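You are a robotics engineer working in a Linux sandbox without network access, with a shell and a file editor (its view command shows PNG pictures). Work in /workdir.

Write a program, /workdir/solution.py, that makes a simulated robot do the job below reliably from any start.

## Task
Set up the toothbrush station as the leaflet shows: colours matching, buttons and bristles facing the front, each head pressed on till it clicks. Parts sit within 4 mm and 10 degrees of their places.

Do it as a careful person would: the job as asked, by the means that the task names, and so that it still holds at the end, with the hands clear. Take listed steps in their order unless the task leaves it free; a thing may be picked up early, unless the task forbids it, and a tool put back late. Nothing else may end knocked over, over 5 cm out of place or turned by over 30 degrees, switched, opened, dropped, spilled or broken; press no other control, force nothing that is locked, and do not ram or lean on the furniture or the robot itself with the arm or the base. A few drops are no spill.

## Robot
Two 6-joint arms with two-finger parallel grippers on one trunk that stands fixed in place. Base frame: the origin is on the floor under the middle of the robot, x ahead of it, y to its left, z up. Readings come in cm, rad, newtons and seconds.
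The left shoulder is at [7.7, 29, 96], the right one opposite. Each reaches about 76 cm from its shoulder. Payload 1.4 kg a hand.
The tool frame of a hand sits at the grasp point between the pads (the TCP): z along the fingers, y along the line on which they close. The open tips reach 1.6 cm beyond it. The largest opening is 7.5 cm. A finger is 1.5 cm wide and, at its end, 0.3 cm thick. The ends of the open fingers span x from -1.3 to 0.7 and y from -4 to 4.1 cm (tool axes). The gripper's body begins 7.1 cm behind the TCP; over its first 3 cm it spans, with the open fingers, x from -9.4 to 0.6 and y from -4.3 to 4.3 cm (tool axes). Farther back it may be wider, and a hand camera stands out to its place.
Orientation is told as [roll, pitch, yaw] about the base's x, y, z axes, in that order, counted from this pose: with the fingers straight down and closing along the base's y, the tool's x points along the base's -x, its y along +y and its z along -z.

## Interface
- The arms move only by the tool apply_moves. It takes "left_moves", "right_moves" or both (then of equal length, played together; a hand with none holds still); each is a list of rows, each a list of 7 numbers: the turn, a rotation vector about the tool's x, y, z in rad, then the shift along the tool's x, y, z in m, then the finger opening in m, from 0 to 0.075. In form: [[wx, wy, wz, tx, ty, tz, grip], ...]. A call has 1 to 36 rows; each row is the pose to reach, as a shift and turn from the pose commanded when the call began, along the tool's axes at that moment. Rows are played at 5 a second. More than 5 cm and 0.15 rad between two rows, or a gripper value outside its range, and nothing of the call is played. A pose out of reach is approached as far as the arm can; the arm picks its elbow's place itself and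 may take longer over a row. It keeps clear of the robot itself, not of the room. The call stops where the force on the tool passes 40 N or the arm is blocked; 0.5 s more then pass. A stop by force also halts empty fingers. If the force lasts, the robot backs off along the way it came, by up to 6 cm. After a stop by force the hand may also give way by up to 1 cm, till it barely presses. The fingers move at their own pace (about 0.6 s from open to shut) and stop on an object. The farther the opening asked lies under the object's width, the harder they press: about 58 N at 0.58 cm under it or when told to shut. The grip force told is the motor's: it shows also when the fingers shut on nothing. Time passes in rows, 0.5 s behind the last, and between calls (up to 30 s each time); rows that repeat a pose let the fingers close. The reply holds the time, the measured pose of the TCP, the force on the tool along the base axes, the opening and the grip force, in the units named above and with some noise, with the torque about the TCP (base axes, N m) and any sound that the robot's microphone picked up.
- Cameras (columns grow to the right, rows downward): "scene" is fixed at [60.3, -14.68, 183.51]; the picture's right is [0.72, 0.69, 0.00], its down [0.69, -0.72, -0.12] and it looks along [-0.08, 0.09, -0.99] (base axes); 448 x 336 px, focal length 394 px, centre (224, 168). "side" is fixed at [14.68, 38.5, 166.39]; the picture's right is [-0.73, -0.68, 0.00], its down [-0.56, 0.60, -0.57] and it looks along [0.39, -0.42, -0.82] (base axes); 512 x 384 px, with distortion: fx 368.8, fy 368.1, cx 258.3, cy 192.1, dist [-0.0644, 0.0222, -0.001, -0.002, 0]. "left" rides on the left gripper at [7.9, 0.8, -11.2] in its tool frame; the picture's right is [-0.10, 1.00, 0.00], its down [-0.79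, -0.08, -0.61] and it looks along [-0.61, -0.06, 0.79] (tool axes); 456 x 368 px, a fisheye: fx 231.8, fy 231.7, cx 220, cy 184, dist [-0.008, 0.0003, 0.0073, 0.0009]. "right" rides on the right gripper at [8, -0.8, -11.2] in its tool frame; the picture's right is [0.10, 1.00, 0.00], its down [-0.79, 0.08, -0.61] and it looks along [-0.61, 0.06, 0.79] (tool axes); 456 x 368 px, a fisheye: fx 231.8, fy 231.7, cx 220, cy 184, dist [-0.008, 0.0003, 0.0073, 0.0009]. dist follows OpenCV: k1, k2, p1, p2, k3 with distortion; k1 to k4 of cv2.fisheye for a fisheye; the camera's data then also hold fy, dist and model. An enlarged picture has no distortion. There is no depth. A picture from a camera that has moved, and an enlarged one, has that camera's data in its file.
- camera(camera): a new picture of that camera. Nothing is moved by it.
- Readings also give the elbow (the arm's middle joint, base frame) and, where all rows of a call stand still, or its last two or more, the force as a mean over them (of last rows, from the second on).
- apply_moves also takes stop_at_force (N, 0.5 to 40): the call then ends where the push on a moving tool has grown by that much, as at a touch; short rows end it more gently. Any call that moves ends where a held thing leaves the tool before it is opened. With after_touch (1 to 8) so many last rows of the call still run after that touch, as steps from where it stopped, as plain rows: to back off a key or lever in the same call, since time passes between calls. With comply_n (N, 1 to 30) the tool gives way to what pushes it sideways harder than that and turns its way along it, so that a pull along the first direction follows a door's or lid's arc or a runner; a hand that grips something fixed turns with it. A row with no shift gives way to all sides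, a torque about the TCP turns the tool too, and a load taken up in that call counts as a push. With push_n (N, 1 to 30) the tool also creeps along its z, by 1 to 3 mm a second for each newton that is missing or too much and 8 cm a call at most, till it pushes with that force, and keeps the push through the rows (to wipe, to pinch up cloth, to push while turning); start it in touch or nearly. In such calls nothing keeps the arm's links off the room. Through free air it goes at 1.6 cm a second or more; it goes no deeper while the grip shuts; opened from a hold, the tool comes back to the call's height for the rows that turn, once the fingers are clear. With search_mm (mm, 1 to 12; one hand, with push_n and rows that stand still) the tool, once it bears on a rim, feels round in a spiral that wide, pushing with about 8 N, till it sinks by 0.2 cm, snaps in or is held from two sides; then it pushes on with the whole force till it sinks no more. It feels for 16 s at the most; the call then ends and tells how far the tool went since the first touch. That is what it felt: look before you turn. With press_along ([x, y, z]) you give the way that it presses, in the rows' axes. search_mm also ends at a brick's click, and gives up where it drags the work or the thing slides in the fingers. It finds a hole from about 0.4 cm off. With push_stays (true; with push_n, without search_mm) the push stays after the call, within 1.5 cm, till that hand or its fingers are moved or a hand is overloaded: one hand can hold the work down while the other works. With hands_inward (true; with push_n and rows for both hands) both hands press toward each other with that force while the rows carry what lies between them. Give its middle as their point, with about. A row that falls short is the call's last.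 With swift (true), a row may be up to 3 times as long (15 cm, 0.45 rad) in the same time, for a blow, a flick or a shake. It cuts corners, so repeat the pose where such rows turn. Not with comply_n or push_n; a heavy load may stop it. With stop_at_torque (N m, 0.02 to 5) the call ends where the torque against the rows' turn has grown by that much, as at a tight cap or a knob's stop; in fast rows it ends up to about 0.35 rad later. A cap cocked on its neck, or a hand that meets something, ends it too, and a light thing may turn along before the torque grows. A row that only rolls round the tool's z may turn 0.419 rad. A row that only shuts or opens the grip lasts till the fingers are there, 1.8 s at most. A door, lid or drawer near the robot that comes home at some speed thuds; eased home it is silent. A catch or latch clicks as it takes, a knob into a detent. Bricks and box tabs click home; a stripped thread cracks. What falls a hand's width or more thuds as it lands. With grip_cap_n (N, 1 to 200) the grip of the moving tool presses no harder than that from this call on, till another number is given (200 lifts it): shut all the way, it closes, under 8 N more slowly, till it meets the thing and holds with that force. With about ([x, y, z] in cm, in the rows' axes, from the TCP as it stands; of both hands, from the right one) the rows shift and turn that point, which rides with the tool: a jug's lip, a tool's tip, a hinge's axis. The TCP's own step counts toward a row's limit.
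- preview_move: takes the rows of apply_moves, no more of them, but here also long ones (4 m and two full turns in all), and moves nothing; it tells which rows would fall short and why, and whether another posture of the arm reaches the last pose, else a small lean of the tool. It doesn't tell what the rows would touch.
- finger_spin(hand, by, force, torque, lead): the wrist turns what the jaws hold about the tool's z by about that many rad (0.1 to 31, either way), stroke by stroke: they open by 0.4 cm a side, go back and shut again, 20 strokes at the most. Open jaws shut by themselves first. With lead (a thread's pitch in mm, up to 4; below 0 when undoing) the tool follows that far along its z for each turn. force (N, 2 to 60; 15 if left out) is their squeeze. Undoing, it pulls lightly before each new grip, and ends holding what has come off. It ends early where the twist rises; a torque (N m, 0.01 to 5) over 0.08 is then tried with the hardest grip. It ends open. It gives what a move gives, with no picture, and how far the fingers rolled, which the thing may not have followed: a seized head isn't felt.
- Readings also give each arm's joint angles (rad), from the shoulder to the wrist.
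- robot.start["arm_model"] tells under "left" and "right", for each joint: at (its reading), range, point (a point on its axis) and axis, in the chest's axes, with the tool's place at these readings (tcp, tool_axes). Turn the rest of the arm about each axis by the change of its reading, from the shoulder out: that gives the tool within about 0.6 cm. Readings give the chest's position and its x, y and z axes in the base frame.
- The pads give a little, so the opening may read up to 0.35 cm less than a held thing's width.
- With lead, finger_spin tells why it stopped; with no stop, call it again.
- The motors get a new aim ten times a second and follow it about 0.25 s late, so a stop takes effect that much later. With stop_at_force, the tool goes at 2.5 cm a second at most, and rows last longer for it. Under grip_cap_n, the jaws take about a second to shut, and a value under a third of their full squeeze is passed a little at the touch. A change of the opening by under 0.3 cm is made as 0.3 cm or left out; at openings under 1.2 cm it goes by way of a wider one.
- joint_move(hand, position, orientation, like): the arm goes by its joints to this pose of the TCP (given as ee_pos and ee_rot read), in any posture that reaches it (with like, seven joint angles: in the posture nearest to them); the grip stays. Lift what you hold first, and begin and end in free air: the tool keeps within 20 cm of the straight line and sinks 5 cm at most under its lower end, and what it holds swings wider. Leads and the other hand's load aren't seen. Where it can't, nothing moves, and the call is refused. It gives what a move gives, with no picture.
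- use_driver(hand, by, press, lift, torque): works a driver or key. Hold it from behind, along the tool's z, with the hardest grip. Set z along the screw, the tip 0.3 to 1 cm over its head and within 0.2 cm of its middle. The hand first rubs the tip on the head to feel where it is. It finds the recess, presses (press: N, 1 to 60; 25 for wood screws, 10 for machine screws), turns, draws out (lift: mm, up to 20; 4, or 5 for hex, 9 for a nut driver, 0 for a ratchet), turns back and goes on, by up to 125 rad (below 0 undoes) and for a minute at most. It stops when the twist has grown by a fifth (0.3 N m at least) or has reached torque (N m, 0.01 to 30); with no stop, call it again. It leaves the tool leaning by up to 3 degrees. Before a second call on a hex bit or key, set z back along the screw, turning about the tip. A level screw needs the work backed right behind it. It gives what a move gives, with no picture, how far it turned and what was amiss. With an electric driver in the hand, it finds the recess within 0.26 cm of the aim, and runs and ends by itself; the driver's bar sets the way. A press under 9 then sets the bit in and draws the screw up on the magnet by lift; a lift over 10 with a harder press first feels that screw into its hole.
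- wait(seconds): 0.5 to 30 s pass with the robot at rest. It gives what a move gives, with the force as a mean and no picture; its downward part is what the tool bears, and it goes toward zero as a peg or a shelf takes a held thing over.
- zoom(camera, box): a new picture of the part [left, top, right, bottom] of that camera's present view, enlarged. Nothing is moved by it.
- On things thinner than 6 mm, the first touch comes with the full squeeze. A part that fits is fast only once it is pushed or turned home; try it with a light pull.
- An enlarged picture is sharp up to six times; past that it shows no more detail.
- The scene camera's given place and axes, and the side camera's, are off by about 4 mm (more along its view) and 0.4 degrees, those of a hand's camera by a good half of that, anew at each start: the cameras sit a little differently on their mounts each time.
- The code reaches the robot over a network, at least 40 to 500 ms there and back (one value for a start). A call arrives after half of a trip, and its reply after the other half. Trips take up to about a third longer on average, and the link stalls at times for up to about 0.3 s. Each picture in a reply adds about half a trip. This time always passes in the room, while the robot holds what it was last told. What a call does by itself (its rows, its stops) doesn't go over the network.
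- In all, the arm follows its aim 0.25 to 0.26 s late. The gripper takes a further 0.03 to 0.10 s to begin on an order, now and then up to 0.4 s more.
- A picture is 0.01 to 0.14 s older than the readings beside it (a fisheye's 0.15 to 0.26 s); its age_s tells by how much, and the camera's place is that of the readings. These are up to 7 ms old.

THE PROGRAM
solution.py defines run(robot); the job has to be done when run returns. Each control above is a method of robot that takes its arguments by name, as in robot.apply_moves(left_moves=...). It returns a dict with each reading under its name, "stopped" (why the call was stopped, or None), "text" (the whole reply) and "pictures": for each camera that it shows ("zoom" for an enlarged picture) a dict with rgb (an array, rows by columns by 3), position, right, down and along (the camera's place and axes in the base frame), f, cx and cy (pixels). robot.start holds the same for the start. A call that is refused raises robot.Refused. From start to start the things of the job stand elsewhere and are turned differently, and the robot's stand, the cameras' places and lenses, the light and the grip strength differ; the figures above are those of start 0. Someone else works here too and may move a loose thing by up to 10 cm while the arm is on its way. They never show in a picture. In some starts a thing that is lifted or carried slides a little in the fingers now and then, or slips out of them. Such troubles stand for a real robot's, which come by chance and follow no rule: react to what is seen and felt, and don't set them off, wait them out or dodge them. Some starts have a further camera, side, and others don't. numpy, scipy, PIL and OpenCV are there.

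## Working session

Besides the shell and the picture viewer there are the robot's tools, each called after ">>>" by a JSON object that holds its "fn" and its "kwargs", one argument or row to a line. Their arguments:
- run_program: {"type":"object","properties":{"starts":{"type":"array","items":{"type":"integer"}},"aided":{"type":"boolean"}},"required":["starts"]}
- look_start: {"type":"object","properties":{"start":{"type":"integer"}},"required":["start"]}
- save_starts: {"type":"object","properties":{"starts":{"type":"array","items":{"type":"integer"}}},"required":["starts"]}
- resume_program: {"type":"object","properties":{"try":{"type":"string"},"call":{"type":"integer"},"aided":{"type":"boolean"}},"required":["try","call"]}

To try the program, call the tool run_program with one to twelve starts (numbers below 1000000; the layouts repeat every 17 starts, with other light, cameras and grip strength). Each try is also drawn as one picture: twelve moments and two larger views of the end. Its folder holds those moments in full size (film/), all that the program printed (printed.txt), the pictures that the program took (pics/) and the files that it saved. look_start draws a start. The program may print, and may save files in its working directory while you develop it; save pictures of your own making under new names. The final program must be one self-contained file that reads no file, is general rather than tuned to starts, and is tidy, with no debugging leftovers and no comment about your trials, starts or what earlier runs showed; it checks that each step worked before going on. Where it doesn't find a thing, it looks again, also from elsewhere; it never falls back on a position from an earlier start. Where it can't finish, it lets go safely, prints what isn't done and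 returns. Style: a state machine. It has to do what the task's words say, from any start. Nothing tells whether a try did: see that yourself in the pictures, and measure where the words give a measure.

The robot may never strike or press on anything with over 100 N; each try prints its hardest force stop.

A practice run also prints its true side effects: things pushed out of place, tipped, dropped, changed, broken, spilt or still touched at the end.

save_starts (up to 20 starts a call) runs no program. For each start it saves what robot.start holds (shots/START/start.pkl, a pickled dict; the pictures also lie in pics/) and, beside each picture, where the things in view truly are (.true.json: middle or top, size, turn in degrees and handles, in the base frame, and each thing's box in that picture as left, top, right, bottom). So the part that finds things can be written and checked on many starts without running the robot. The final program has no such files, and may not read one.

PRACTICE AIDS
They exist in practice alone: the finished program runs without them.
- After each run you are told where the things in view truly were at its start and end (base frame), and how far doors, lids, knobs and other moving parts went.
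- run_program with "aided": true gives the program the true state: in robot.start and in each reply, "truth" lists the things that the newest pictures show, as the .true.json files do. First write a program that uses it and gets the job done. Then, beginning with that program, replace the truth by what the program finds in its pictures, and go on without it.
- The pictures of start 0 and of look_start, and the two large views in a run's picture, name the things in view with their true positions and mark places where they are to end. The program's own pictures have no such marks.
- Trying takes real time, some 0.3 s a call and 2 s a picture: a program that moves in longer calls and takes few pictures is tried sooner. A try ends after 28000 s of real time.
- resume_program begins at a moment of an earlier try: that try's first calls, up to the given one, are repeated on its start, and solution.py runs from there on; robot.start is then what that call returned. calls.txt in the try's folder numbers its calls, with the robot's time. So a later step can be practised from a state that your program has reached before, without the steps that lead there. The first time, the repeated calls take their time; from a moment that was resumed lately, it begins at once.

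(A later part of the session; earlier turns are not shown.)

```bash
cd /workdir; ls; wc -l src/*.py; cat build.py
```

```text
a1.py
a1b.py
a2.py
a3.py
a4.py
a5.py
a6.py
a7.py
a8.py
build.py
c1.py
c2.py
c3.py
dev.py
e_cal.py
e_zoom.py
f1.py
k1.py
kin.py
lib.py
mkexp.py
mont.py
offline.py
pics
r1.py
rect.py
replay.py
runs
shots
solution.py
src
start0
tmp
v0.py
x1.py
x2.py
x3.py
x4.py
xlib.py
  170 src/p1_math.py
  266 src/p2_shapes.py
  145 src/p3_picture.py
  211 src/p4_arm.py
  302 src/p5_world.py
  275 src/p6_plan.py
  147 src/p7_rig.py
  256 src/p8_scout.py
 1772 total
import sys,glob
files=sorted(glob.glob('/workdir/src/p*.py'))+sys.argv[1:]
open('/workdir/solution.py','w').write(''.join(open(f).read().rstrip('\n')+'\n\n' for f in files).rstrip('\n')+'\n')
```

```bash
cd /workdir; cat src/p1_math.py src/p2_shapes.py
```

```text
import enum
import functools
import itertools

import cv2
import numpy as np
from scipy import ndimage
from scipy.spatial.transform import Rotation

EX, EY, EZ = np.eye(3)
FINGERS_DOWN = np.diag([-1.0, 1.0, -1.0])
SKEWS = np.cross(np.eye(3), np.eye(3)[:, None]).reshape(3, 9)


# ------------------------------------------------------------------ geometry
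# Lengths are in cm. Vectors, rotations and poses may come singly or in arrays.

def dot(a, b):
    return (a * b).sum(-1)


def norm(v):
    return np.sqrt(dot(v, v))


def unit(v):
    v = np.asarray(v, float)
    return v / np.maximum(norm(v), 1e-12)[..., None]


def cross(a, b):
    return a[..., [1, 2, 0]] * b[..., [2, 0, 1]] - a[..., [2, 0, 1]] * b[..., [1, 2, 0]]


def along(amount, direction):
    return np.asarray(amount, float)[..., None] * direction


def square_to(v, axis):
    return v - along(dot(v, axis), axis)


def ramp(x, low, high):
    return np.clip((x - low) / (high - low), 0, 1)


def wrapped(degrees):
    return (degrees + 180) % 360 - 180


def heading(v):
    return np.degrees(np.arctan2(v[..., 1], v[..., 0]))


def angle_between(a, b):
    return np.degrees(np.arccos(np.clip(dot(unit(a), unit(b)), -1, 1)))


def angle_about(axis, a, b):
    """The angle (rad) of the turn about an axis that lines a up with b."""
    return np.arctan2(dot(cross(a, b), axis), dot(square_to(a, axis), b))


def skew(v):
    return (v @ SKEWS).reshape(v.shape[:-1] + (3, 3))


def turn(w):
    """The rotation matrix of a rotation vector."""
    angle, k = np.maximum(norm(w), 1e-9)[..., None, None], skew(w)
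    return np.eye(3) + np.sin(angle) / angle * k + 2 * (np.sin(angle / 2) / angle) ** 2 * k @ k


def turn_of(R):
    """The rotation vector of a rotation matrix."""
    return Rotation.from_matrix(R).as_rotvec()


def turned(R, v):
    return (R @ v[..., None])[..., 0]


def yawed(degrees):
    return turn(along(np.radians(degrees), EZ))


def swing(a, b):
    """The least rotation that takes direction a to direction b."""
    axis = cross(a, b + 1e-9 * np.array([0.8, 0.5, 0.3]))
    return turn(along(np.radians(angle_between(a, b)), unit(axis)))


def aim(pitch, yaw=0.0):
    """A tool orientation: fingers down, tipped forward by pitch, then turned by yaw."""
    return yawed(yaw) @ turn(along(np.radians(pitch), -EY)) @ FINGERS_DOWN


def combinations(*lists):
    return [a.ravel() for a in np.meshgrid(*lists, indexing="ij")]


def star(centre, radius):
    return centre + radius * np.vstack([np.eye(3), -np.eye(3)])


class Pose:
    """A rigid placement: position p and axes R."""

    def __init__(self, p=(0, 0, 0), R=np.eye(3)):
        self.p, self.R = np.array(p, float), R
        if self.p.shape[:-1] != R.shape[:-2]:
            self.p, self.R = self.p + 0 * R[..., 0], R + 0 * self.p[..., None]

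    def __matmul__(self, other):
        return Pose(self.p + turned(self.R, other.p), self.R @ other.R)

    def __getitem__(self, index):
        return Pose(self.p[index], self.R[index])

    @property
    def axis(self):
        return self.R[..., 2]

    def inverse(self):
        back = np.swapaxes(self.R, -1, -2)
        return Pose(-turned(back, self.p), back)

    def out(self, points):
        """Points given in this pose's axes, in outer axes (for an array of poses: for each)."""
        moved = np.asarray(points, float) @ np.swapaxes(self.R, -1, -2)
        return moved + (self.p[..., None, :] if moved.ndim > self.p.ndim > 1 else self.p)

    def into(self, points):
        return (np.asarray(points, float) - self.p) @ self.R

    def shifted(self, d):
        return Pose(self.p + d, self.R)

    def nudged(self, twist):
        return Pose(self.p + twist[..., :3], turn(twist[..., 3:]) @ self.R)

    def to(self, other):
        """The shift and the turn, in outer axes, that lead to another pose."""
        return np.concatenate([other.p - self.p, turn_of(other.R @ self.inverse().R)], -1)

    @staticmethod
    def join(poses):
        return Pose(np.concatenate([x.p.reshape(-1, 3) for x in poses]),
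                    np.concatenate([x.R.reshape(-1, 3, 3) for x in poses]))


def lever(origin, point, axes=np.eye(3)):
    """Maps a twist about origin, given along axes, to the twist about point."""
    found = np.zeros((6, 6))
    found[:3, :3] = found[3:, 3:] = axes
    found[:3, 3:] = -skew(point - origin) @ axes
    return found


def between(corners, step):
    """Postures on the straight lines through corners, at most step (rad) apart."""
    legs = [np.linspace(a, b, int(abs(b - a).max() / step) + 2)[1:] for a, b in zip(corners, corners[1:])]
    return np.vstack([corners[0]] + legs)


def line(a, b, step):
    """Poses from just after a up to b, at most step (cm) apart."""
    twist = a.to(b)
    count = int(max(norm(twist[:3]), 20 * norm(twist[3:])) / step) + 1
    return a.nudged(along(np.arange(1, count + 1) / count, twist))

# -------------------------------------------------------------------- shapes

class Edges:
    """Points on edges: place, tangent, outward direction and the colour inside."""

    def __init__(self, place, tangent, outward, colour):
        self.place = np.reshape(place, (-1, 3))
        self.tangent = np.broadcast_to(tangent, self.place.shape)
        self.outward = np.broadcast_to(outward, self.place.shape)
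        self.colour = np.broadcast_to(np.asarray(colour, "U8"), len(self.place))

    def __getitem__(self, keep):
        return Edges(self.place[keep], self.tangent[keep], self.outward[keep], self.colour[keep])

    def __len__(self):
        return len(self.place)

    def placed(self, pose):
        return Edges(pose.out(self.place), self.tangent @ pose.R.T, self.outward @ pose.R.T,
                     self.colour)

    @staticmethod
    def join(parts):
        parts = list(parts) or [Edges(np.zeros((0, 3)), EX, EY, "")]
        return Edges(*(np.concatenate([getattr(e, key) for e in parts])
                       for key in ("place", "tangent", "outward", "colour")))


def spaced(length, step, least=1):
    n = max(least, int(round(length / step)))
    return (np.arange(n) + 0.5) / n


def straight_edge(a, b, outward, colour, step):
    a, b = np.array(a, float), np.array(b, float)
    return Edges(a + spaced(norm(b - a), step)[:, None] * (b - a), unit(b - a), outward, colour)


def round_about(radius, step):
    a = 2 * np.pi * spaced(2 * np.pi * radius, step, 10)
    return np.c_[np.cos(a), np.sin(a), 0 * a], np.c_[-np.sin(a), np.cos(a), 0 * a]


class Lathe:
    """A body of revolution about its z axis. Rows are (z, radius, colour up to the next row)."""

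    def __init__(self, rows, pose=None, solid=True):
        self.z, self.r = np.array([row[:2] for row in rows], float).T
        self.colours = [row[2] for row in rows[:-1]]
        self.pose, self.solid = pose or Pose(), solid
        self.normals = unit(np.c_[np.diff(self.z), -np.diff(self.r)])
        self.centre = self.pose.out((self.z[0] + self.z[-1]) / 2 * EZ)
        self.size = np.hypot(np.ptp(self.z) / 2, self.r.max())
        self.corners = self.pose.out(np.transpose(combinations(
            *[(-self.r.max(), self.r.max())] * 2, self.z[[0, -1]])))

    def radius_at(self, z):
        return np.interp(z, self.z + 1e-6 * np.arange(len(self.z)), self.r, left=0, right=0)

    def edges(self, eye, step):
        eye = self.pose.into(eye)
        return Edges.join(self.flanks(eye, step) + self.rims(eye, step)).placed(self.pose)

    def flanks(self, eye, step):
        found = []
        for i, colour in enumerate(self.colours):
            across, up = self.normals[i]
            if colour is None or self.z[i + 1] - self.z[i] < 0.25:
                continue
            cos = (self.r[i] - up / across * (eye[2] - self.z[i])) / max(norm(eye[:2]), 1e-6)
            for side in (-1, 1) if abs(cos) < 0.98 else ():
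                a = np.arctan2(eye[1], eye[0]) + side * np.arccos(cos)
                e = np.array([np.cos(a), np.sin(a), 0])
                ends = [self.r[k] * e + self.z[k] * EZ for k in (i, i + 1)]
                found.append(straight_edge(*ends, across * e + up * EZ, colour, step))
        return found

    def rims(self, eye, step):
        found = []
        for i in range(1, len(self.z) - 1):
            e, tangent = round_about(self.r[i], step)
            place = self.r[i] * e + self.z[i] * EZ
            (a0, u0), (a1, u1) = self.normals[i - 1], self.normals[i]
            below, above = a0 * e + u0 * EZ, a1 * e + u1 * EZ
            sees = [((eye - place) * n).sum(1) > 0 for n in (below, above)]
            if a0 * u1 - u0 * a1 > 0:
                for k, colour in enumerate(self.colours[i - 1:i + 1]):
                    if colour:
                        found.append(Edges(place, tangent, below + above, colour)
                                     [sees[k] & ~sees[1 - k]])
        return found

    def hides(self, points, eye, margin):
        """Which points have this body between them and the eye."""
        start = self.pose.into(points)
        way = unit(self.pose.into(eye) - start)
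        flat = np.maximum((way[:, :2] ** 2).sum(1), 1e-9)
        nearest = -(start[:, :2] * way[:, :2]).sum(1) / flat
        miss = norm(start[:, :2] + nearest[:, None] * way[:, :2])
        half = np.sqrt(np.maximum((self.r.max() + margin) ** 2 - miss ** 2, 0) / flat)
        rise = np.where(abs(way[:, 2]) < 1e-6, 1e-6, way[:, 2])
        ends = np.sort((self.z[[0, -1]] - start[:, 2:]) / rise[:, None], axis=1)
        first = np.maximum(np.maximum(nearest - half, ends[:, 0]), 0.05)
        last = np.minimum(np.minimum(nearest + half, ends[:, 1]), norm(eye - points))
        t = first[:, None] + (last - first)[:, None] * np.linspace(0.02, 0.98, 9)
        at = start[:, None] + t[..., None] * way[:, None]
        return (last > first) & (norm(at[..., :2]) < self.radius_at(at[..., 2]) + margin).any(1)

    def skin(self):
        z = np.linspace(self.z[0] + 0.01, self.z[-1] - 0.01, int(np.ptp(self.z) / 1.5) + 2)
        around = round_about(0, 1)[0]
        return self.pose.out(along(self.radius_at(z)[:, None], around) + along(z[:, None], EZ)).reshape(-1, 3)

    def probes(self, colour):
        """Points within its stretches of this colour, and points just outside it."""
        around = round_about(0, 1)[0][::2]
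        inner, outer = [], [(self.z[0] - 0.7) * EZ, (self.z[-1] + 0.7) * EZ] * 2
        for low, high, own in zip(self.z, self.z[1:], self.colours):
            for z in low + spaced(high - low, 1.2) * (high - low) if own == colour and high - low > 0.4 else ():
                around = around @ yawed(36)
                inner += list(0.7 * self.radius_at(z) * around + z * EZ)
                outer += list((self.radius_at(z) + 0.8) * around + z * EZ)
        return self.pose.out(inner), self.pose.out(outer)

    def distance(self, points):
        at = self.pose.into(points)
        z = np.clip(at[..., 2], self.z[0], self.z[-1])
        inner = np.clip(z, self.z[0] + 0.15, self.z[-1] - 0.15)
        radial = norm(at[..., :2]) - self.radius_at(inner)
        beyond = np.maximum(self.z[0] - at[..., 2], at[..., 2] - self.z[-1])
        return (np.hypot(np.maximum(radial, 0), np.maximum(beyond, 0))
                + np.minimum(np.maximum(radial, beyond), 0))


class Block:
    """A box between two corners. It shows its top's edges, or else its outline."""

    def __init__(self, low, high, colour=None, outline=False):
        self.low, self.high = np.array(low, float), np.array(high, float)
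        self.colour, self.outline, self.solid = colour, outline, True
        self.centre, self.size = (self.low + self.high) / 2, norm(self.high - self.low) / 2
        self.corners = np.transpose(combinations(*zip(low, high)))

    def edges(self, eye, step):
        found = []
        for axis in (0, 1) if self.colour else ():
            for side, corner in ((-1, self.low), (1, self.high)):
                a, b = self.low.copy(), self.high.copy()
                a[axis] = b[axis] = corner[axis]
                faces_eye = side * (eye[axis] - corner[axis]) > 0
                a[2] = b[2] = self.low[2] if self.outline and faces_eye else self.high[2]
                found.append(straight_edge(a, b, side * np.eye(3)[axis], self.colour,
                                           step * (3 if self.outline else 1.5)))
        return Edges.join(found)

    def skin(self):
        return self.corners

    def hides(self, points, eye, margin):
        way = eye - points
        way = np.where(abs(way) < 1e-9, 1e-9, way)
        margin = min(margin, -0.05)
        a, b = (self.low - margin - points) / way, (self.high + margin - points) / way
        first, last = np.minimum(a, b).max(1), np.maximum(a, b).min(1)
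        return np.minimum(last, 1) > np.maximum(first, 0)

    def distance(self, points):
        d = np.maximum(self.low - points, points - self.high)
        return norm(np.maximum(d, 0)) + np.minimum(d.max(-1), 0)


class Print:
    """Edges that are painted on a surface, and are seen from the side it faces."""

    solid = False

    def __init__(self, make, facing):
        self.make, self.facing = make, facing

    def edges(self, eye, step):
        found = self.make(step)
        return found[unit(eye - found.place) @ self.facing > 0.35]


def disc_edge(pose, radius, colour, step, inward=False):
    e, tangent = round_about(radius, step)
    return Edges(radius * e, tangent, -e if inward else e, colour).placed(pose)


# The kit's dimensions. A part's origin is the middle of its foot, its z axis points up when
# it stands in its place, and its button or its bristles face its -x. The station's origin is
# the middle of its top, and its front faces its -x.
COLOURS = ("teal", "pink", "yellow")
SOCKETS = [np.array([0.6, y, 0.0]) for y in (10.4, 5.2, 0.0)]
WELLS = {"timer": np.array([0.6, -4.6, 0.0]), "beaker": np.array([0.6, -10.05, 0.0])}
WELL_DEPTH = 2.0
STATION_HEIGHT, BOARD_HEIGHT, BOARD_HALF = 3.0, 1.2, (10, 39)
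SHOULDER, COLLAR_TOP, SHAFT_TIP = 13.5, 14.3, 16.3
LENGTH = {"handle": SHAFT_TIP, "ring": 0.8, "head": 7.2, "timer": 8.6, "beaker": 8.8}
WIDTH = {"handle": 2.6, "ring": 2.04, "head": 1.44, "timer": 2.2, "beaker": 5.6}
FACED = ("handle", "head")
FRONT = swing(EZ, -EX)


def handle_shape(c):
    def panel(step):
        corners = [(-1.23, y, z) for y, z in ((-.65, 4.22), (.65, 4.22), (.65, 10.04), (-.65, 10.04))]
        sides = [straight_edge(a, b, inward, c, step) for a, b, inward in
                 zip(corners, corners[1:] + corners[:1], (EZ, -EY, -EZ, EY))]
        button = disc_edge(Pose([-1.32, 0, 8.82], FRONT), 0.46, "white", step / 2, inward=True)
        return Edges.join(sides + [button])
    return [Lathe([(0, 0, c), (0, 1.17, c), (0.13, 1.3, c), (10.6, 1.3, c), (13.4, 1.06, c),
                   (SHOULDER, 0.96, c), (SHOULDER, 0.6, "pale"), (14.2, 0.6, "pale"),
                   (COLLAR_TOP, 0.5, "pale"), (COLLAR_TOP, 0.195, "any"), (SHAFT_TIP, 0.195, "any"),
                   (SHAFT_TIP, 0, None)]), Print(panel, -EX),
            Block([-1.45, -0.3, 8.4], [-1.2, 0.3, 9.3])]


def ring_shape(c):
    return [Lathe([(0, 0, c), (0, 0.9, c), (0.12, 1.02, c), (0.68, 1.02, c), (0.8, 0.9, c), (0.8, 0, None)])]


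def head_shape(c):
    def tuft(step):
        return disc_edge(Pose([-1.12, 0, 6.53], FRONT), 0.39, "tuft", step / 2)
    return [Lathe([(0, 0, c), (0, 0.72, c), (2.1, 0.72, c), (5.4, 0.28, c), (6.1, 0.28, None), (6.1, 0, None)]),
            Lathe([(-0.33, 0, c), (-0.33, 0.51, c), (-0.18, 0.66, c), (0.2, 0.66, None), (0.2, 0.6, c),
                   (1.12, 0.6, None), (1.12, 0, None)], Pose([0, 0, 6.53], FRONT)),
            Print(tuft, -EX)]


def timer_shape(c):
    return [Lathe([(0, 0, c), (0, 1.0, c), (0.1, 1.1, c), (1.2, 1.1, c), (1.2, 1.0, None),
                   (7.4, 1.0, c), (7.4, 1.1, c), (8.5, 1.1, c), (8.6, 1.0, c), (8.6, 0, None)])]


def beaker_shape(c):
    def mouth(step):
        return disc_edge(Pose([0, 0, 8.76]), 2.56, "any", step, inward=True)
    return [Lathe([(0, 0, c), (0, 2.5, c), (0.1, 2.6, c), (8.72, 2.8, c), (8.8, 2.72, c), (8.8, 0, None)]),
            Print(mouth, EZ)]


def station_shape(colours):
    liners = [Lathe([(0, 0, c), (0, 1.8, c), (0.1, 1.8, c), (0.1, 0, None)], Pose(at), solid=False)
              for at, c in zip(SOCKETS, colours)]
    return [Block([-4.4, -14, -STATION_HEIGHT], [4.4, 14, 0], "white")] + liners


def board_shape():
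    cradles = [Block([x - 0.45, y - 2.2, 0], [x + 0.45, y + 2.2, 2.0])
               for x in (-6.05, 0.3) for y in (21.2, 27.4, 33.6)]
    pegs = [Lathe([(0, 0, None), (0, r, None), (height, r, None), (height, 0, None)], Pose([x, y, 0]))
            for x in (-6, 0, 6) for y, r, height in ((-18.5, 0.8, 0.9), (-25, 0.22, 1.8))]
    return [Block([-10, -39, -BOARD_HEIGHT], [10, 39, 0], "board", outline=True)] + cradles + pegs


def leaflet_shape():
    """The leaflet leans back. Its origin is the middle of its lower edge, and it faces its z."""
    return [Block([0, -21.5, -8], [29.7, 21.5, 0.3])]


PART_SHAPES = {"handle": handle_shape, "ring": ring_shape, "head": head_shape,
               "timer": timer_shape, "beaker": beaker_shape}
LEAFLET_LEAN = turn(np.radians(-63) * EY)
```

```bash
cd /workdir; cat src/p3_picture.py src/p4_arm.py
```

```text
# ------------------------------------------------------------------ pictures

# hue (degrees), its leeway, and the saturation from which the colour counts at all and fully
HUES = {"teal": (177, 18, 0.17, 0.34), "pink": (343, 16, 0.14, 0.27), "yellow": (47, 10, 0.26, 0.42),
        "purple": (272, 20, 0.20, 0.35), "blue": (208, 13, 0.14, 0.25),
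        "tuft": (205, 20, 0.12, 0.30), "wood": (33, 8, 0.18, 0.32)}


def white_balance(rgb):
    """The gains that turn the brightest pale parts of a picture grey."""
    pixels = cv2.blur(np.float32(rgb), (5, 5)).reshape(-1, 3)
    pixels = pixels[(pixels.min(1) > 0.7 * pixels.max(1)) & (pixels.max(1) < 250)]
    if len(pixels) < 500:
        return np.ones(3)
    white = pixels[np.argsort(-pixels.min(1))[:max(len(pixels) // 25, 200)]].mean(0)
    return white.mean() / white


def camera_pose(data):
    axes = np.array([data["right"], data["down"], data["along"]]).T
    return Pose(data["position"], Rotation.from_matrix(axes).as_matrix())


class Picture:
    """An undistorted picture, with a map of how well each pixel matches each colour."""

    def __init__(self, data, gains=1.0):
        self.f, self.centre = data["f"], np.array([data["cx"], data["cy"]]) - 0.5
        self.eye = camera_pose(data)
        self.rgb = cv2.GaussianBlur(np.float32(data["rgb"] / 255 * gains), (0, 0), 0.7)
        self.light = cv2.GaussianBlur(np.float32(data["rgb"] / 255 * gains) ** 2.2, (0, 0), 0.7)
        self.size = np.array(self.rgb.shape[1::-1])
        self.hue, self.saturation, self.value = cv2.split(cv2.cvtColor(self.rgb, cv2.COLOR_RGB2HSV))
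        self.maps = {}
        self.grain = np.median(norm(self.rgb[::4, 1:] - self.rgb[::4, :-1]))

    def edge_distances(self):
        """For each of eight directions: how far each pixel is from an edge that faces that way."""
        smooth = cv2.GaussianBlur(self.rgb, (0, 0), 1.0)
        slopes = np.stack([cv2.Sobel(smooth, cv2.CV_32F, k, 1 - k) for k in (1, 0)], -1)
        dx, dy = np.take_along_axis(slopes, dot(slopes, slopes).argmax(2)[..., None, None], 2)[:, :, 0].T
        least = 1000 * max(0.025, 6 * self.grain)
        edges = cv2.Canny(np.int16(1000 * dx.T), np.int16(1000 * dy.T), least, 1.6 * least, L2gradient=True)
        facing = np.degrees(2 * np.arctan2(dy.T, dx.T))
        return np.stack([cv2.distanceTransform(np.uint8((edges == 0) | (abs(wrapped(facing - 45 * k)) > 42)),
                                               cv2.DIST_L2, 3) for k in range(8)])

    def edge_distance(self, pixels, normals):
        facing = np.round(heading(normals) / 22.5).astype(int) % 8
        x, y = np.moveaxis(np.int32(np.clip(pixels + 0.5, 0, self.size - 1)), -1, 0)
        return self.edge_distances[facing, y, x]

    def match(self, colour):
        if colour not in self.maps:
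            if colour in HUES:
                hue, leeway, low, high = HUES[colour]
                found = (ramp(abs(wrapped(self.hue - hue)), 1.6 * leeway, leeway)
                         * ramp(self.saturation, low, high) * ramp(self.value, 0.05, 0.12))
                if colour in ("yellow", "wood"):
                    yellowish = ramp(self.hue + 22 * self.saturation, 47, 52)
                    found *= yellowish if colour == "yellow" else 1 - yellowish
            elif colour == "board":
                found = 1 - self.match("wood")
            elif colour == "white":
                found = ramp(self.saturation, 0.3, 0.18) * ramp(self.value, 0.2, 1.0) * 1.6
            elif colour == "pale":
                found = ramp(self.saturation, 0.36, 0.22) * np.interp(self.value, (0.1, 0.25, 0.7), (0, 0.3, 0.8))
            elif colour == "cream":
                warmth = (self.rgb[..., 0] - self.rgb[..., 1]) / (self.value + 0.02)
                found = ramp(self.saturation, 0.26, 0.16) * ramp(warmth, -0.05, -0.02) * ramp(self.value, 0.15, 0.25)
            else:
                found = np.ones_like(self.value)
            self.maps[colour] = np.float32(found)
        return self.maps[colour]

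    def project(self, points):
        at = self.eye.into(points)
        return self.f * at[..., :2] / np.maximum(at[..., 2:], 0.5) + self.centre

    def quick_pixels(self, points):
        """As project, for a large float32 array of rows by columns by 3."""
        at = cv2.transform(points, np.c_[self.eye.R.T, -self.eye.p @ self.eye.R])
        return at[..., :2] * (np.float32(self.f) / np.maximum(at[..., 2:], np.float32(0.5))) + np.float32(self.centre)

    def rays(self, pixels):
        flat = (np.asarray(pixels, float) - self.centre) / self.f
        return unit(np.concatenate([flat, np.ones_like(flat[..., :1])], -1) @ self.eye.R.T)

    def on_level(self, pixels, z):
        way = self.rays(pixels)
        return self.eye.p + way * (z - self.eye.p[2]) / np.minimum(way[..., 2:], -1e-3)

    def shows(self, points, border=4):
        at = self.project(points)
        return ((at > border) & (at < self.size - 1 - border)).all(-1) & (
            self.eye.into(points)[..., 2] > 1)

    @staticmethod
    def sample(image, pixels):
        at = np.float32(pixels)
        return cv2.remap(image, at[..., 0], at[..., 1], cv2.INTER_LINEAR,
                         borderMode=cv2.BORDER_REPLICATE)

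    def across(self, edges):
        """For each edge point: its pixel, the unit step outward across the edge in the picture,
        and how many pixels it moves that way for a cm along each axis."""
        at = self.project(edges.place)
        along = unit(self.project(edges.place + 0.01 * edges.tangent) - at)
        normal = np.c_[-along[:, 1], along[:, 0]]
        rate = np.stack([((self.project(edges.place + 0.01 * e) - at) * normal).sum(1) / 0.01
                         for e in np.eye(3)], 1)
        side = np.where((rate * edges.outward).sum(1) < 0, -1, 1)[:, None]
        return at, normal * side, rate * side

    def find_edges(self, edges, reach):
        """For each edge point: how far outward (px) the edge truly lies, how sharp it is and how
        well its colours fit (both 0 to 1), whether its colour lies on both sides, and its rate."""
        at, normal, rate = self.across(edges)
        steps = np.arange(-reach - 5, reach + 3.01, 0.5)
        line = at[:, None] + steps[:, None] * normal[:, None]
        aside = normal[:, None, ::-1] * (1, -1)
        light = sum(self.sample(self.light, line[:, 4:] + k * aside) for k in (-1.2, 0, 1.2)) / 3
        rgb = light ** (1 / 2.2)
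        match = np.zeros(line.shape[:2])
        for colour in set(edges.colour):
            match[edges.colour == colour] = self.sample(self.match(colour), line[edges.colour == colour])
        contrast = norm(rgb[:, 7:-5] - rgb[:, 5:-7])
        inside, outside = np.maximum(match[:, 6:-10], 0.7 * match[:, :-16]), match[:, 14:-2]
        fits = ramp(inside - outside, 0, 0.4)
        plain = np.isin(edges.colour, ("pale", "any"))
        fits[plain] = np.maximum(fits[plain], 0.6 * ramp(inside[plain], 0, 0.2))
        steps = steps[10:-6]
        peak = np.zeros(contrast.shape, bool)
        peak[:, 1:-1] = (contrast[:, 1:-1] >= contrast[:, :-2]) & (contrast[:, 1:-1] > contrast[:, 2:])
        score = np.sqrt(contrast) * (0.15 + fits) * peak * (1 - 0.4 * (steps / reach) ** 2)
        i, j = np.arange(len(at)), np.clip(score.argmax(1), 1, len(steps) - 2)
        near = light[i[:, None], j[:, None] + np.arange(2, 11)]
        share = (near * (rgb[i, j + 9] - rgb[i, j + 3])[:, None]).sum(2)
        slope = np.maximum(np.diff(share, axis=1), 1e-9) ** 2
        offset = steps[j] + slope @ np.arange(-1.75, 1.8, 0.5) / slope.sum(1)
        sharp = ramp(contrast[i, j] / max(self.grain, 0.003), 1.5, 4.5) * peak[i, j]
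        blended = (match[:, np.abs(np.arange(match.shape[1]) - 2 * reach - 10) <= 5].min(1) > 0.6) & ~plain
        return offset, sharp, ramp(fits[i, j], 0.05, 0.35), blended, rate

# ---------------------------------------------------------------------- arms

JOINTS = [0, 1, 3, 4, 5, 6]
LINK_MASSES = np.array([0.0, 1.4, 1.0, 0.45, 0.35, 0.7])
FRICTION_LAG = np.radians([0.04, 0.22, 0.02, 0.66, 0.38, 0.38])
STIR = np.radians([0.02, 0.02, 0.03, 0.05, 0.05, 0.08])
OPEN = 7.5

# What the readings may be off by: the arm's foot, the joints' zeros, their sag per N m, the
# camera's mount, play in the joints, and a rest that changes slowly with the posture.
FOOT, ZEROS, SAG, MOUNT, PLAY, REST = (slice(k, k + 6) for k in range(0, 36, 6))
ARM_SPREAD = np.r_[0.7, 0.4, 0.4, np.radians([0.5, 1.3, 0.4]),
                   np.radians([0.4, 0.8, 1.3, 2.0, 2.0, 2.5]),
                   np.radians([0.01, 0.08, 0.15, 0.25, 0.35, 0.8]),
                   0.22, 0.22, 0.3, np.radians([0.3, 0.3, 0.3]),
                   np.radians([0.04, 0.03, 0.03, 0.05, 0.09, 0.09]),
                   0.08, 0.08, 0.08, np.radians([0.12, 0.12, 0.12])]


# A finger in the tool's axes: at each z, the x of its slanted edge and its thickness.
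FINGER = np.array([(1.45, -0.9, 0.3), (0.8, -1.4, 0.5), (0, -2.0, 0.7), (-1, -2.75, 0.95),
                   (-2, -3.5, 1.2), (-3.2, -4.9, 1.5), (-4.6, -6.7, 1.8), (-6.1, -9.4, 2.1)])
FINGER_BALLS = np.array([(x, thick / 2, z, thick / 2) for z, back, thick in FINGER for x in
                         np.linspace(back + thick / 2, 0.7 - thick / 2, int(3.7 - back / 3))])
PALM_BALLS = np.array([(x, y, -7.7, 1.4) for x in (-8.2, -6.3, -4.4, -2.5, -0.6) for y in (-3, -1, 1, 3)]
                      + [(-4.4, 0, z, 3.2) for z in (-10.5, -13, -15.5, -18)] + [(-8.3, 0, -10.3, 1.9)])
STALK_BALLS = np.array([(x, 0, -12, 0.7) for x in (-0.5, 1, 2.5, 4, 5.5, 7)] + [(8.5, 0, -12, 1.65)])
FINGERS = slice(0, 2 * len(FINGER_BALLS))


def tool_pose(reply, side):
    spin = Rotation.from_euler("xyz", reply[side + "_ee_rot"]).as_matrix()
    return Pose(reply[side + "_ee_pos"], spin @ FINGERS_DOWN)


class Arm:
    """One arm: its kinematics as read, their estimated errors, and its latest readings."""

    def __init__(self, start, side):
        model, chest = start["arm_model"][side], np.array(start["chest position"])
        self.side, self.sign = side, 1 if side == "left" else -1
        self.q0 = np.array(model["at"])[JOINTS]
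        self.limits = np.array(model["range"])[JOINTS]
        self.points = np.array(model["point"])[JOINTS] + chest
        self.axes = unit(np.array(model["axis"])[JOINTS])
        self.tool0 = Pose(model["tcp"] + chest,
                          Rotation.from_matrix(np.array(model["tool_axes"]).T).as_matrix())
        self.square_up()
        self.lens = start["pictures"][side]
        self.gains = white_balance(self.lens["rgb"])
        self.mount = tool_pose(start, side).inverse() @ camera_pose(self.lens)
        self.errors = np.zeros(len(ARM_SPREAD))
        self.errors[SAG] = np.radians([0, 0.04, 0.05, 0.3, 0.9, 0.3])
        self.q, self.grip = self.q0, OPEN
        self.read(start)
        self.anchor()

    def anchor(self):
        """Notes that the command lies where the arm is, as at the start and after a stop."""
        self.told, self.trend, self.bias = self.q, np.zeros(6), np.zeros(6)

    def square_up(self):
        """Restates the model with the wrist straight and its axes exactly square to each other."""
        straight = np.r_[self.q0[:4], np.pi / 2, self.q0[5]]
        (self.tool0, points, axes), self.q0 = self.chain(straight), straight
        axes[1:4] = unit(square_to(axes[1], axes[0]))
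        axes[4] = unit(square_to(axes[4], axes[1]))
        axes[5] = unit(square_to(square_to(axes[5], axes[1]), axes[4]))
        points[4:] = points[4] + dot(points[5] - points[4], axes[4]) * axes[4]
        self.points, self.axes = points[0] + square_to(points - points[0], axes[1]), axes

    def read(self, reply):
        """Takes in a reply's readings and returns how far each joint has moved."""
        q = self.solve(tool_pose(reply, self.side))
        moved, self.q = q - self.q, q
        self.opening = reply[self.side + "_opening"]
        self.force = np.array(reply.get(self.side + "_mean force", reply[self.side + "_force"]))
        return moved

    def chain(self, q):
        """The tool's pose, and each joint's point and axis, for ideal joints at q."""
        turns = turn(along(q - self.q0, self.axes))
        R, p = np.eye(3), np.zeros(3)
        points, axes = np.empty((2,) + q.shape + (3,))
        for i in range(6):
            points[..., i, :], axes[..., i, :] = R @ self.points[i] + p, R @ self.axes[i]
            R = R @ turns[..., i, :, :]
            p = points[..., i, :] - R @ self.points[i]
        return Pose(p, R) @ self.tool0, points, axes

    def solve(self, tool):
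        """The ideal joint angles for a tool pose, elbow up. Beyond reach the elbow is straight."""
        (foot, shoulder, elbow, wrist, centre, _), axes = self.points, self.axes
        moved = tool @ self.tool0.inverse()
        target = moved.out(centre) - foot
        swivel = angle_about(axes[0], centre - foot, target)
        back = turn(along(-swivel, axes[0]))
        R, hinge = back @ moved.R, axes[1]
        aside = np.arcsin(np.clip(dot(R @ axes[5], cross(axes[4], axes[5])), -1, 1))
        pitch = angle_about(hinge, axes[5], R @ axes[5])
        pitched = turn(along(pitch, hinge))
        roll = angle_about(R @ axes[5], pitched @ axes[4], R @ axes[4])
        span = turned(back, target) + foot - pitched @ (centre - wrist) - shoulder
        upper, fore = elbow - shoulder, wrist - elbow
        cos = (dot(span, span) - upper @ upper - fore @ fore) / (2 * norm(upper) * norm(fore))
        bend = np.arccos(np.clip(cos, -1, 1)) - angle_about(hinge, upper, fore)
        lift = angle_about(hinge, upper + turn(along(bend, hinge)) @ fore, span)
        q = self.q0 + np.stack([swivel, lift, bend, pitch - lift - bend, aside, roll], -1)
        return (q + np.pi) % (2 * np.pi) - np.pi

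    def weights(self, q):
        """Roughly the torque (N m) that the arm's own weight puts on each joint."""
        tool, points, axes = self.chain(q)
        ends = np.concatenate([points[..., 1:, :], tool.p[..., None, :]], -2)
        middles = points + np.array([0.5, 0.5, 0.5, 1, 0.2, 0.55])[:, None] * (ends - points)
        borne = np.triu(np.ones((6, 6))) * LINK_MASSES
        moment = borne @ middles - borne.sum(1)[:, None] * points
        return 0.098 * dot(axes, cross(moment, -EZ))

    def bent(self, q):
        return self.errors[ZEROS] + self.errors[PLAY] + self.errors[SAG] * self.weights(q)

    def foot(self):
        origin = Pose(self.points[0])
        return origin.nudged(self.errors[FOOT]) @ origin.inverse()

    def frames(self, q):
        """Where the tool and the joints truly are when the joints read q."""
        tool, points, _ = self.chain(q + self.bent(q))
        foot = self.foot()
        return (foot @ tool).nudged(self.errors[REST]), foot.out(points)

    def hand(self):
        return self.frames(self.q)[0]

    def hand_rates(self):
        """How the true tool pose changes with each error."""
        tool, points, axes = self.chain(self.q + self.bent(self.q))
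        J = np.vstack([cross(axes, tool.p - points).T, axes.T])
        return np.hstack([lever(self.points[0], tool.p), J, J * self.weights(self.q),
                          np.zeros((6, 6)), J, np.eye(6)])

    def eye_in_hand(self):
        return self.mount.nudged(self.errors[MOUNT])

    def joints_for(self, hand):
        """The readings at which the tool truly has this pose."""
        q = self.solve(self.foot().inverse() @ hand.nudged(-self.errors[REST]))
        return q - self.bent(q - self.bent(q))

    def leeway(self, q):
        """How far (rad) a posture is from the joints' ends and from a straight elbow."""
        ends = np.minimum(q - self.limits[:, 0], self.limits[:, 1] - q).min(-1)
        return np.minimum(ends, q[..., 2] - 0.42)

    def gripper_balls(self, opening):
        """The gripper as balls (x, y, z, radius) in the tool's axes; the last is the camera."""
        finger = FINGER_BALLS + (0, opening / 2, 0, 0)
        return np.vstack([finger, finger * (1, -1, 1, 1), PALM_BALLS,
                          STALK_BALLS + (0, self.mount.p[1], 0, 0)])

    @staticmethod
    def link_balls(joints):
        """The links as balls, from the shoulder to the wrist's motor: centres and radii."""
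        foot, shoulder, elbow, wrist, centre, _ = np.moveaxis(joints, -2, 0)
        outward = unit(cross(cross(EZ, centre - foot), wrist - centre))
        centres = ([shoulder + k / 6 * (elbow - shoulder) for k in range(6)]
                   + [elbow + k / 7 * (wrist - elbow) for k in range(8)] + [centre + 6.3 * outward])
        return np.stack(centres, -2), np.r_[[4.2] * 6, 5, 4.2, [3.6] * 5, 4.2, 4.1]

    def balls(self):
        """The whole arm as it stands: centres and radii."""
        (hand, joints), gripper = self.frames(self.q), self.gripper_balls(self.opening)
        centres, radii = self.link_balls(joints)
        return np.vstack([hand.out(gripper[:, :3]), centres]), np.r_[gripper[:, 3], radii]

    def hides(self, points, eye, margin=0.1):
        """Which points lie behind this arm, as the eye sees them."""
        centres, radii = self.balls()
        bulky = (radii > 0.65) & (norm(centres - eye) > 4)
        centres, way = centres[bulky] - eye, unit(points - eye)
        depth = way @ centres.T
        hidden = ((dot(centres, centres) - depth ** 2 < (radii[bulky] + 0.4) ** 2) & (depth > 0)
                  & (depth < norm(points - eye)[:, None])).any(1)
        hand = self.hand()
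        way, eye = (points - eye) @ hand.R, hand.into(eye)
        for side in (-1, 1):
            normals = np.array([EX, EZ, [-0.8, 0, 0.6], -EZ, -side * EY, [0, side, 0.24]])
            limits = np.array([0.7, 1.6, 1.6, 7.1, -self.opening / 2, self.opening / 2 + 0.7])
            rate = way @ normals.T
            t = (limits + margin - normals @ eye) / np.where(abs(rate) < 1e-9, 1e-9, rate)
            hidden |= np.where(rate < 0, t, 0).max(1) < np.where(rate >= 0, t, 1.03).min(1)
        return hidden

    def window(self, points):
        """The box in the fisheye picture whose enlargement shows these points."""
        at = (self.hand() @ self.eye_in_hand()).into(points)
        flat = np.clip(at[:, :2] / np.maximum(at[:, 2:], 1.0), (-1.1, -0.92), (1.1, 0.8))
        low, high = flat.min(0), flat.max(0)
        half = max((high - low).max() / 2, 0.17)
        middle = (low + high) / 2
        low, high = np.minimum(low, middle - 0.8 * half), np.maximum(high, middle + 0.8 * half)

        def bend(x, y):
            r = max(np.hypot(x, y), 1e-6)
            return self.lens["f"] * np.arctan(r) / r * np.array([x, y])
        box = [bend(low[0], middle[1])[0], bend(middle[0], low[1])[1],
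               bend(high[0], middle[1])[0], bend(middle[0], high[1])[1]]
        box = np.add(box, [self.lens["cx"], self.lens["cy"]] * 2)
        return [int(round(v)) for v in np.clip(box, 0, self.lens["rgb"].shape[1::-1] * 2)]
```

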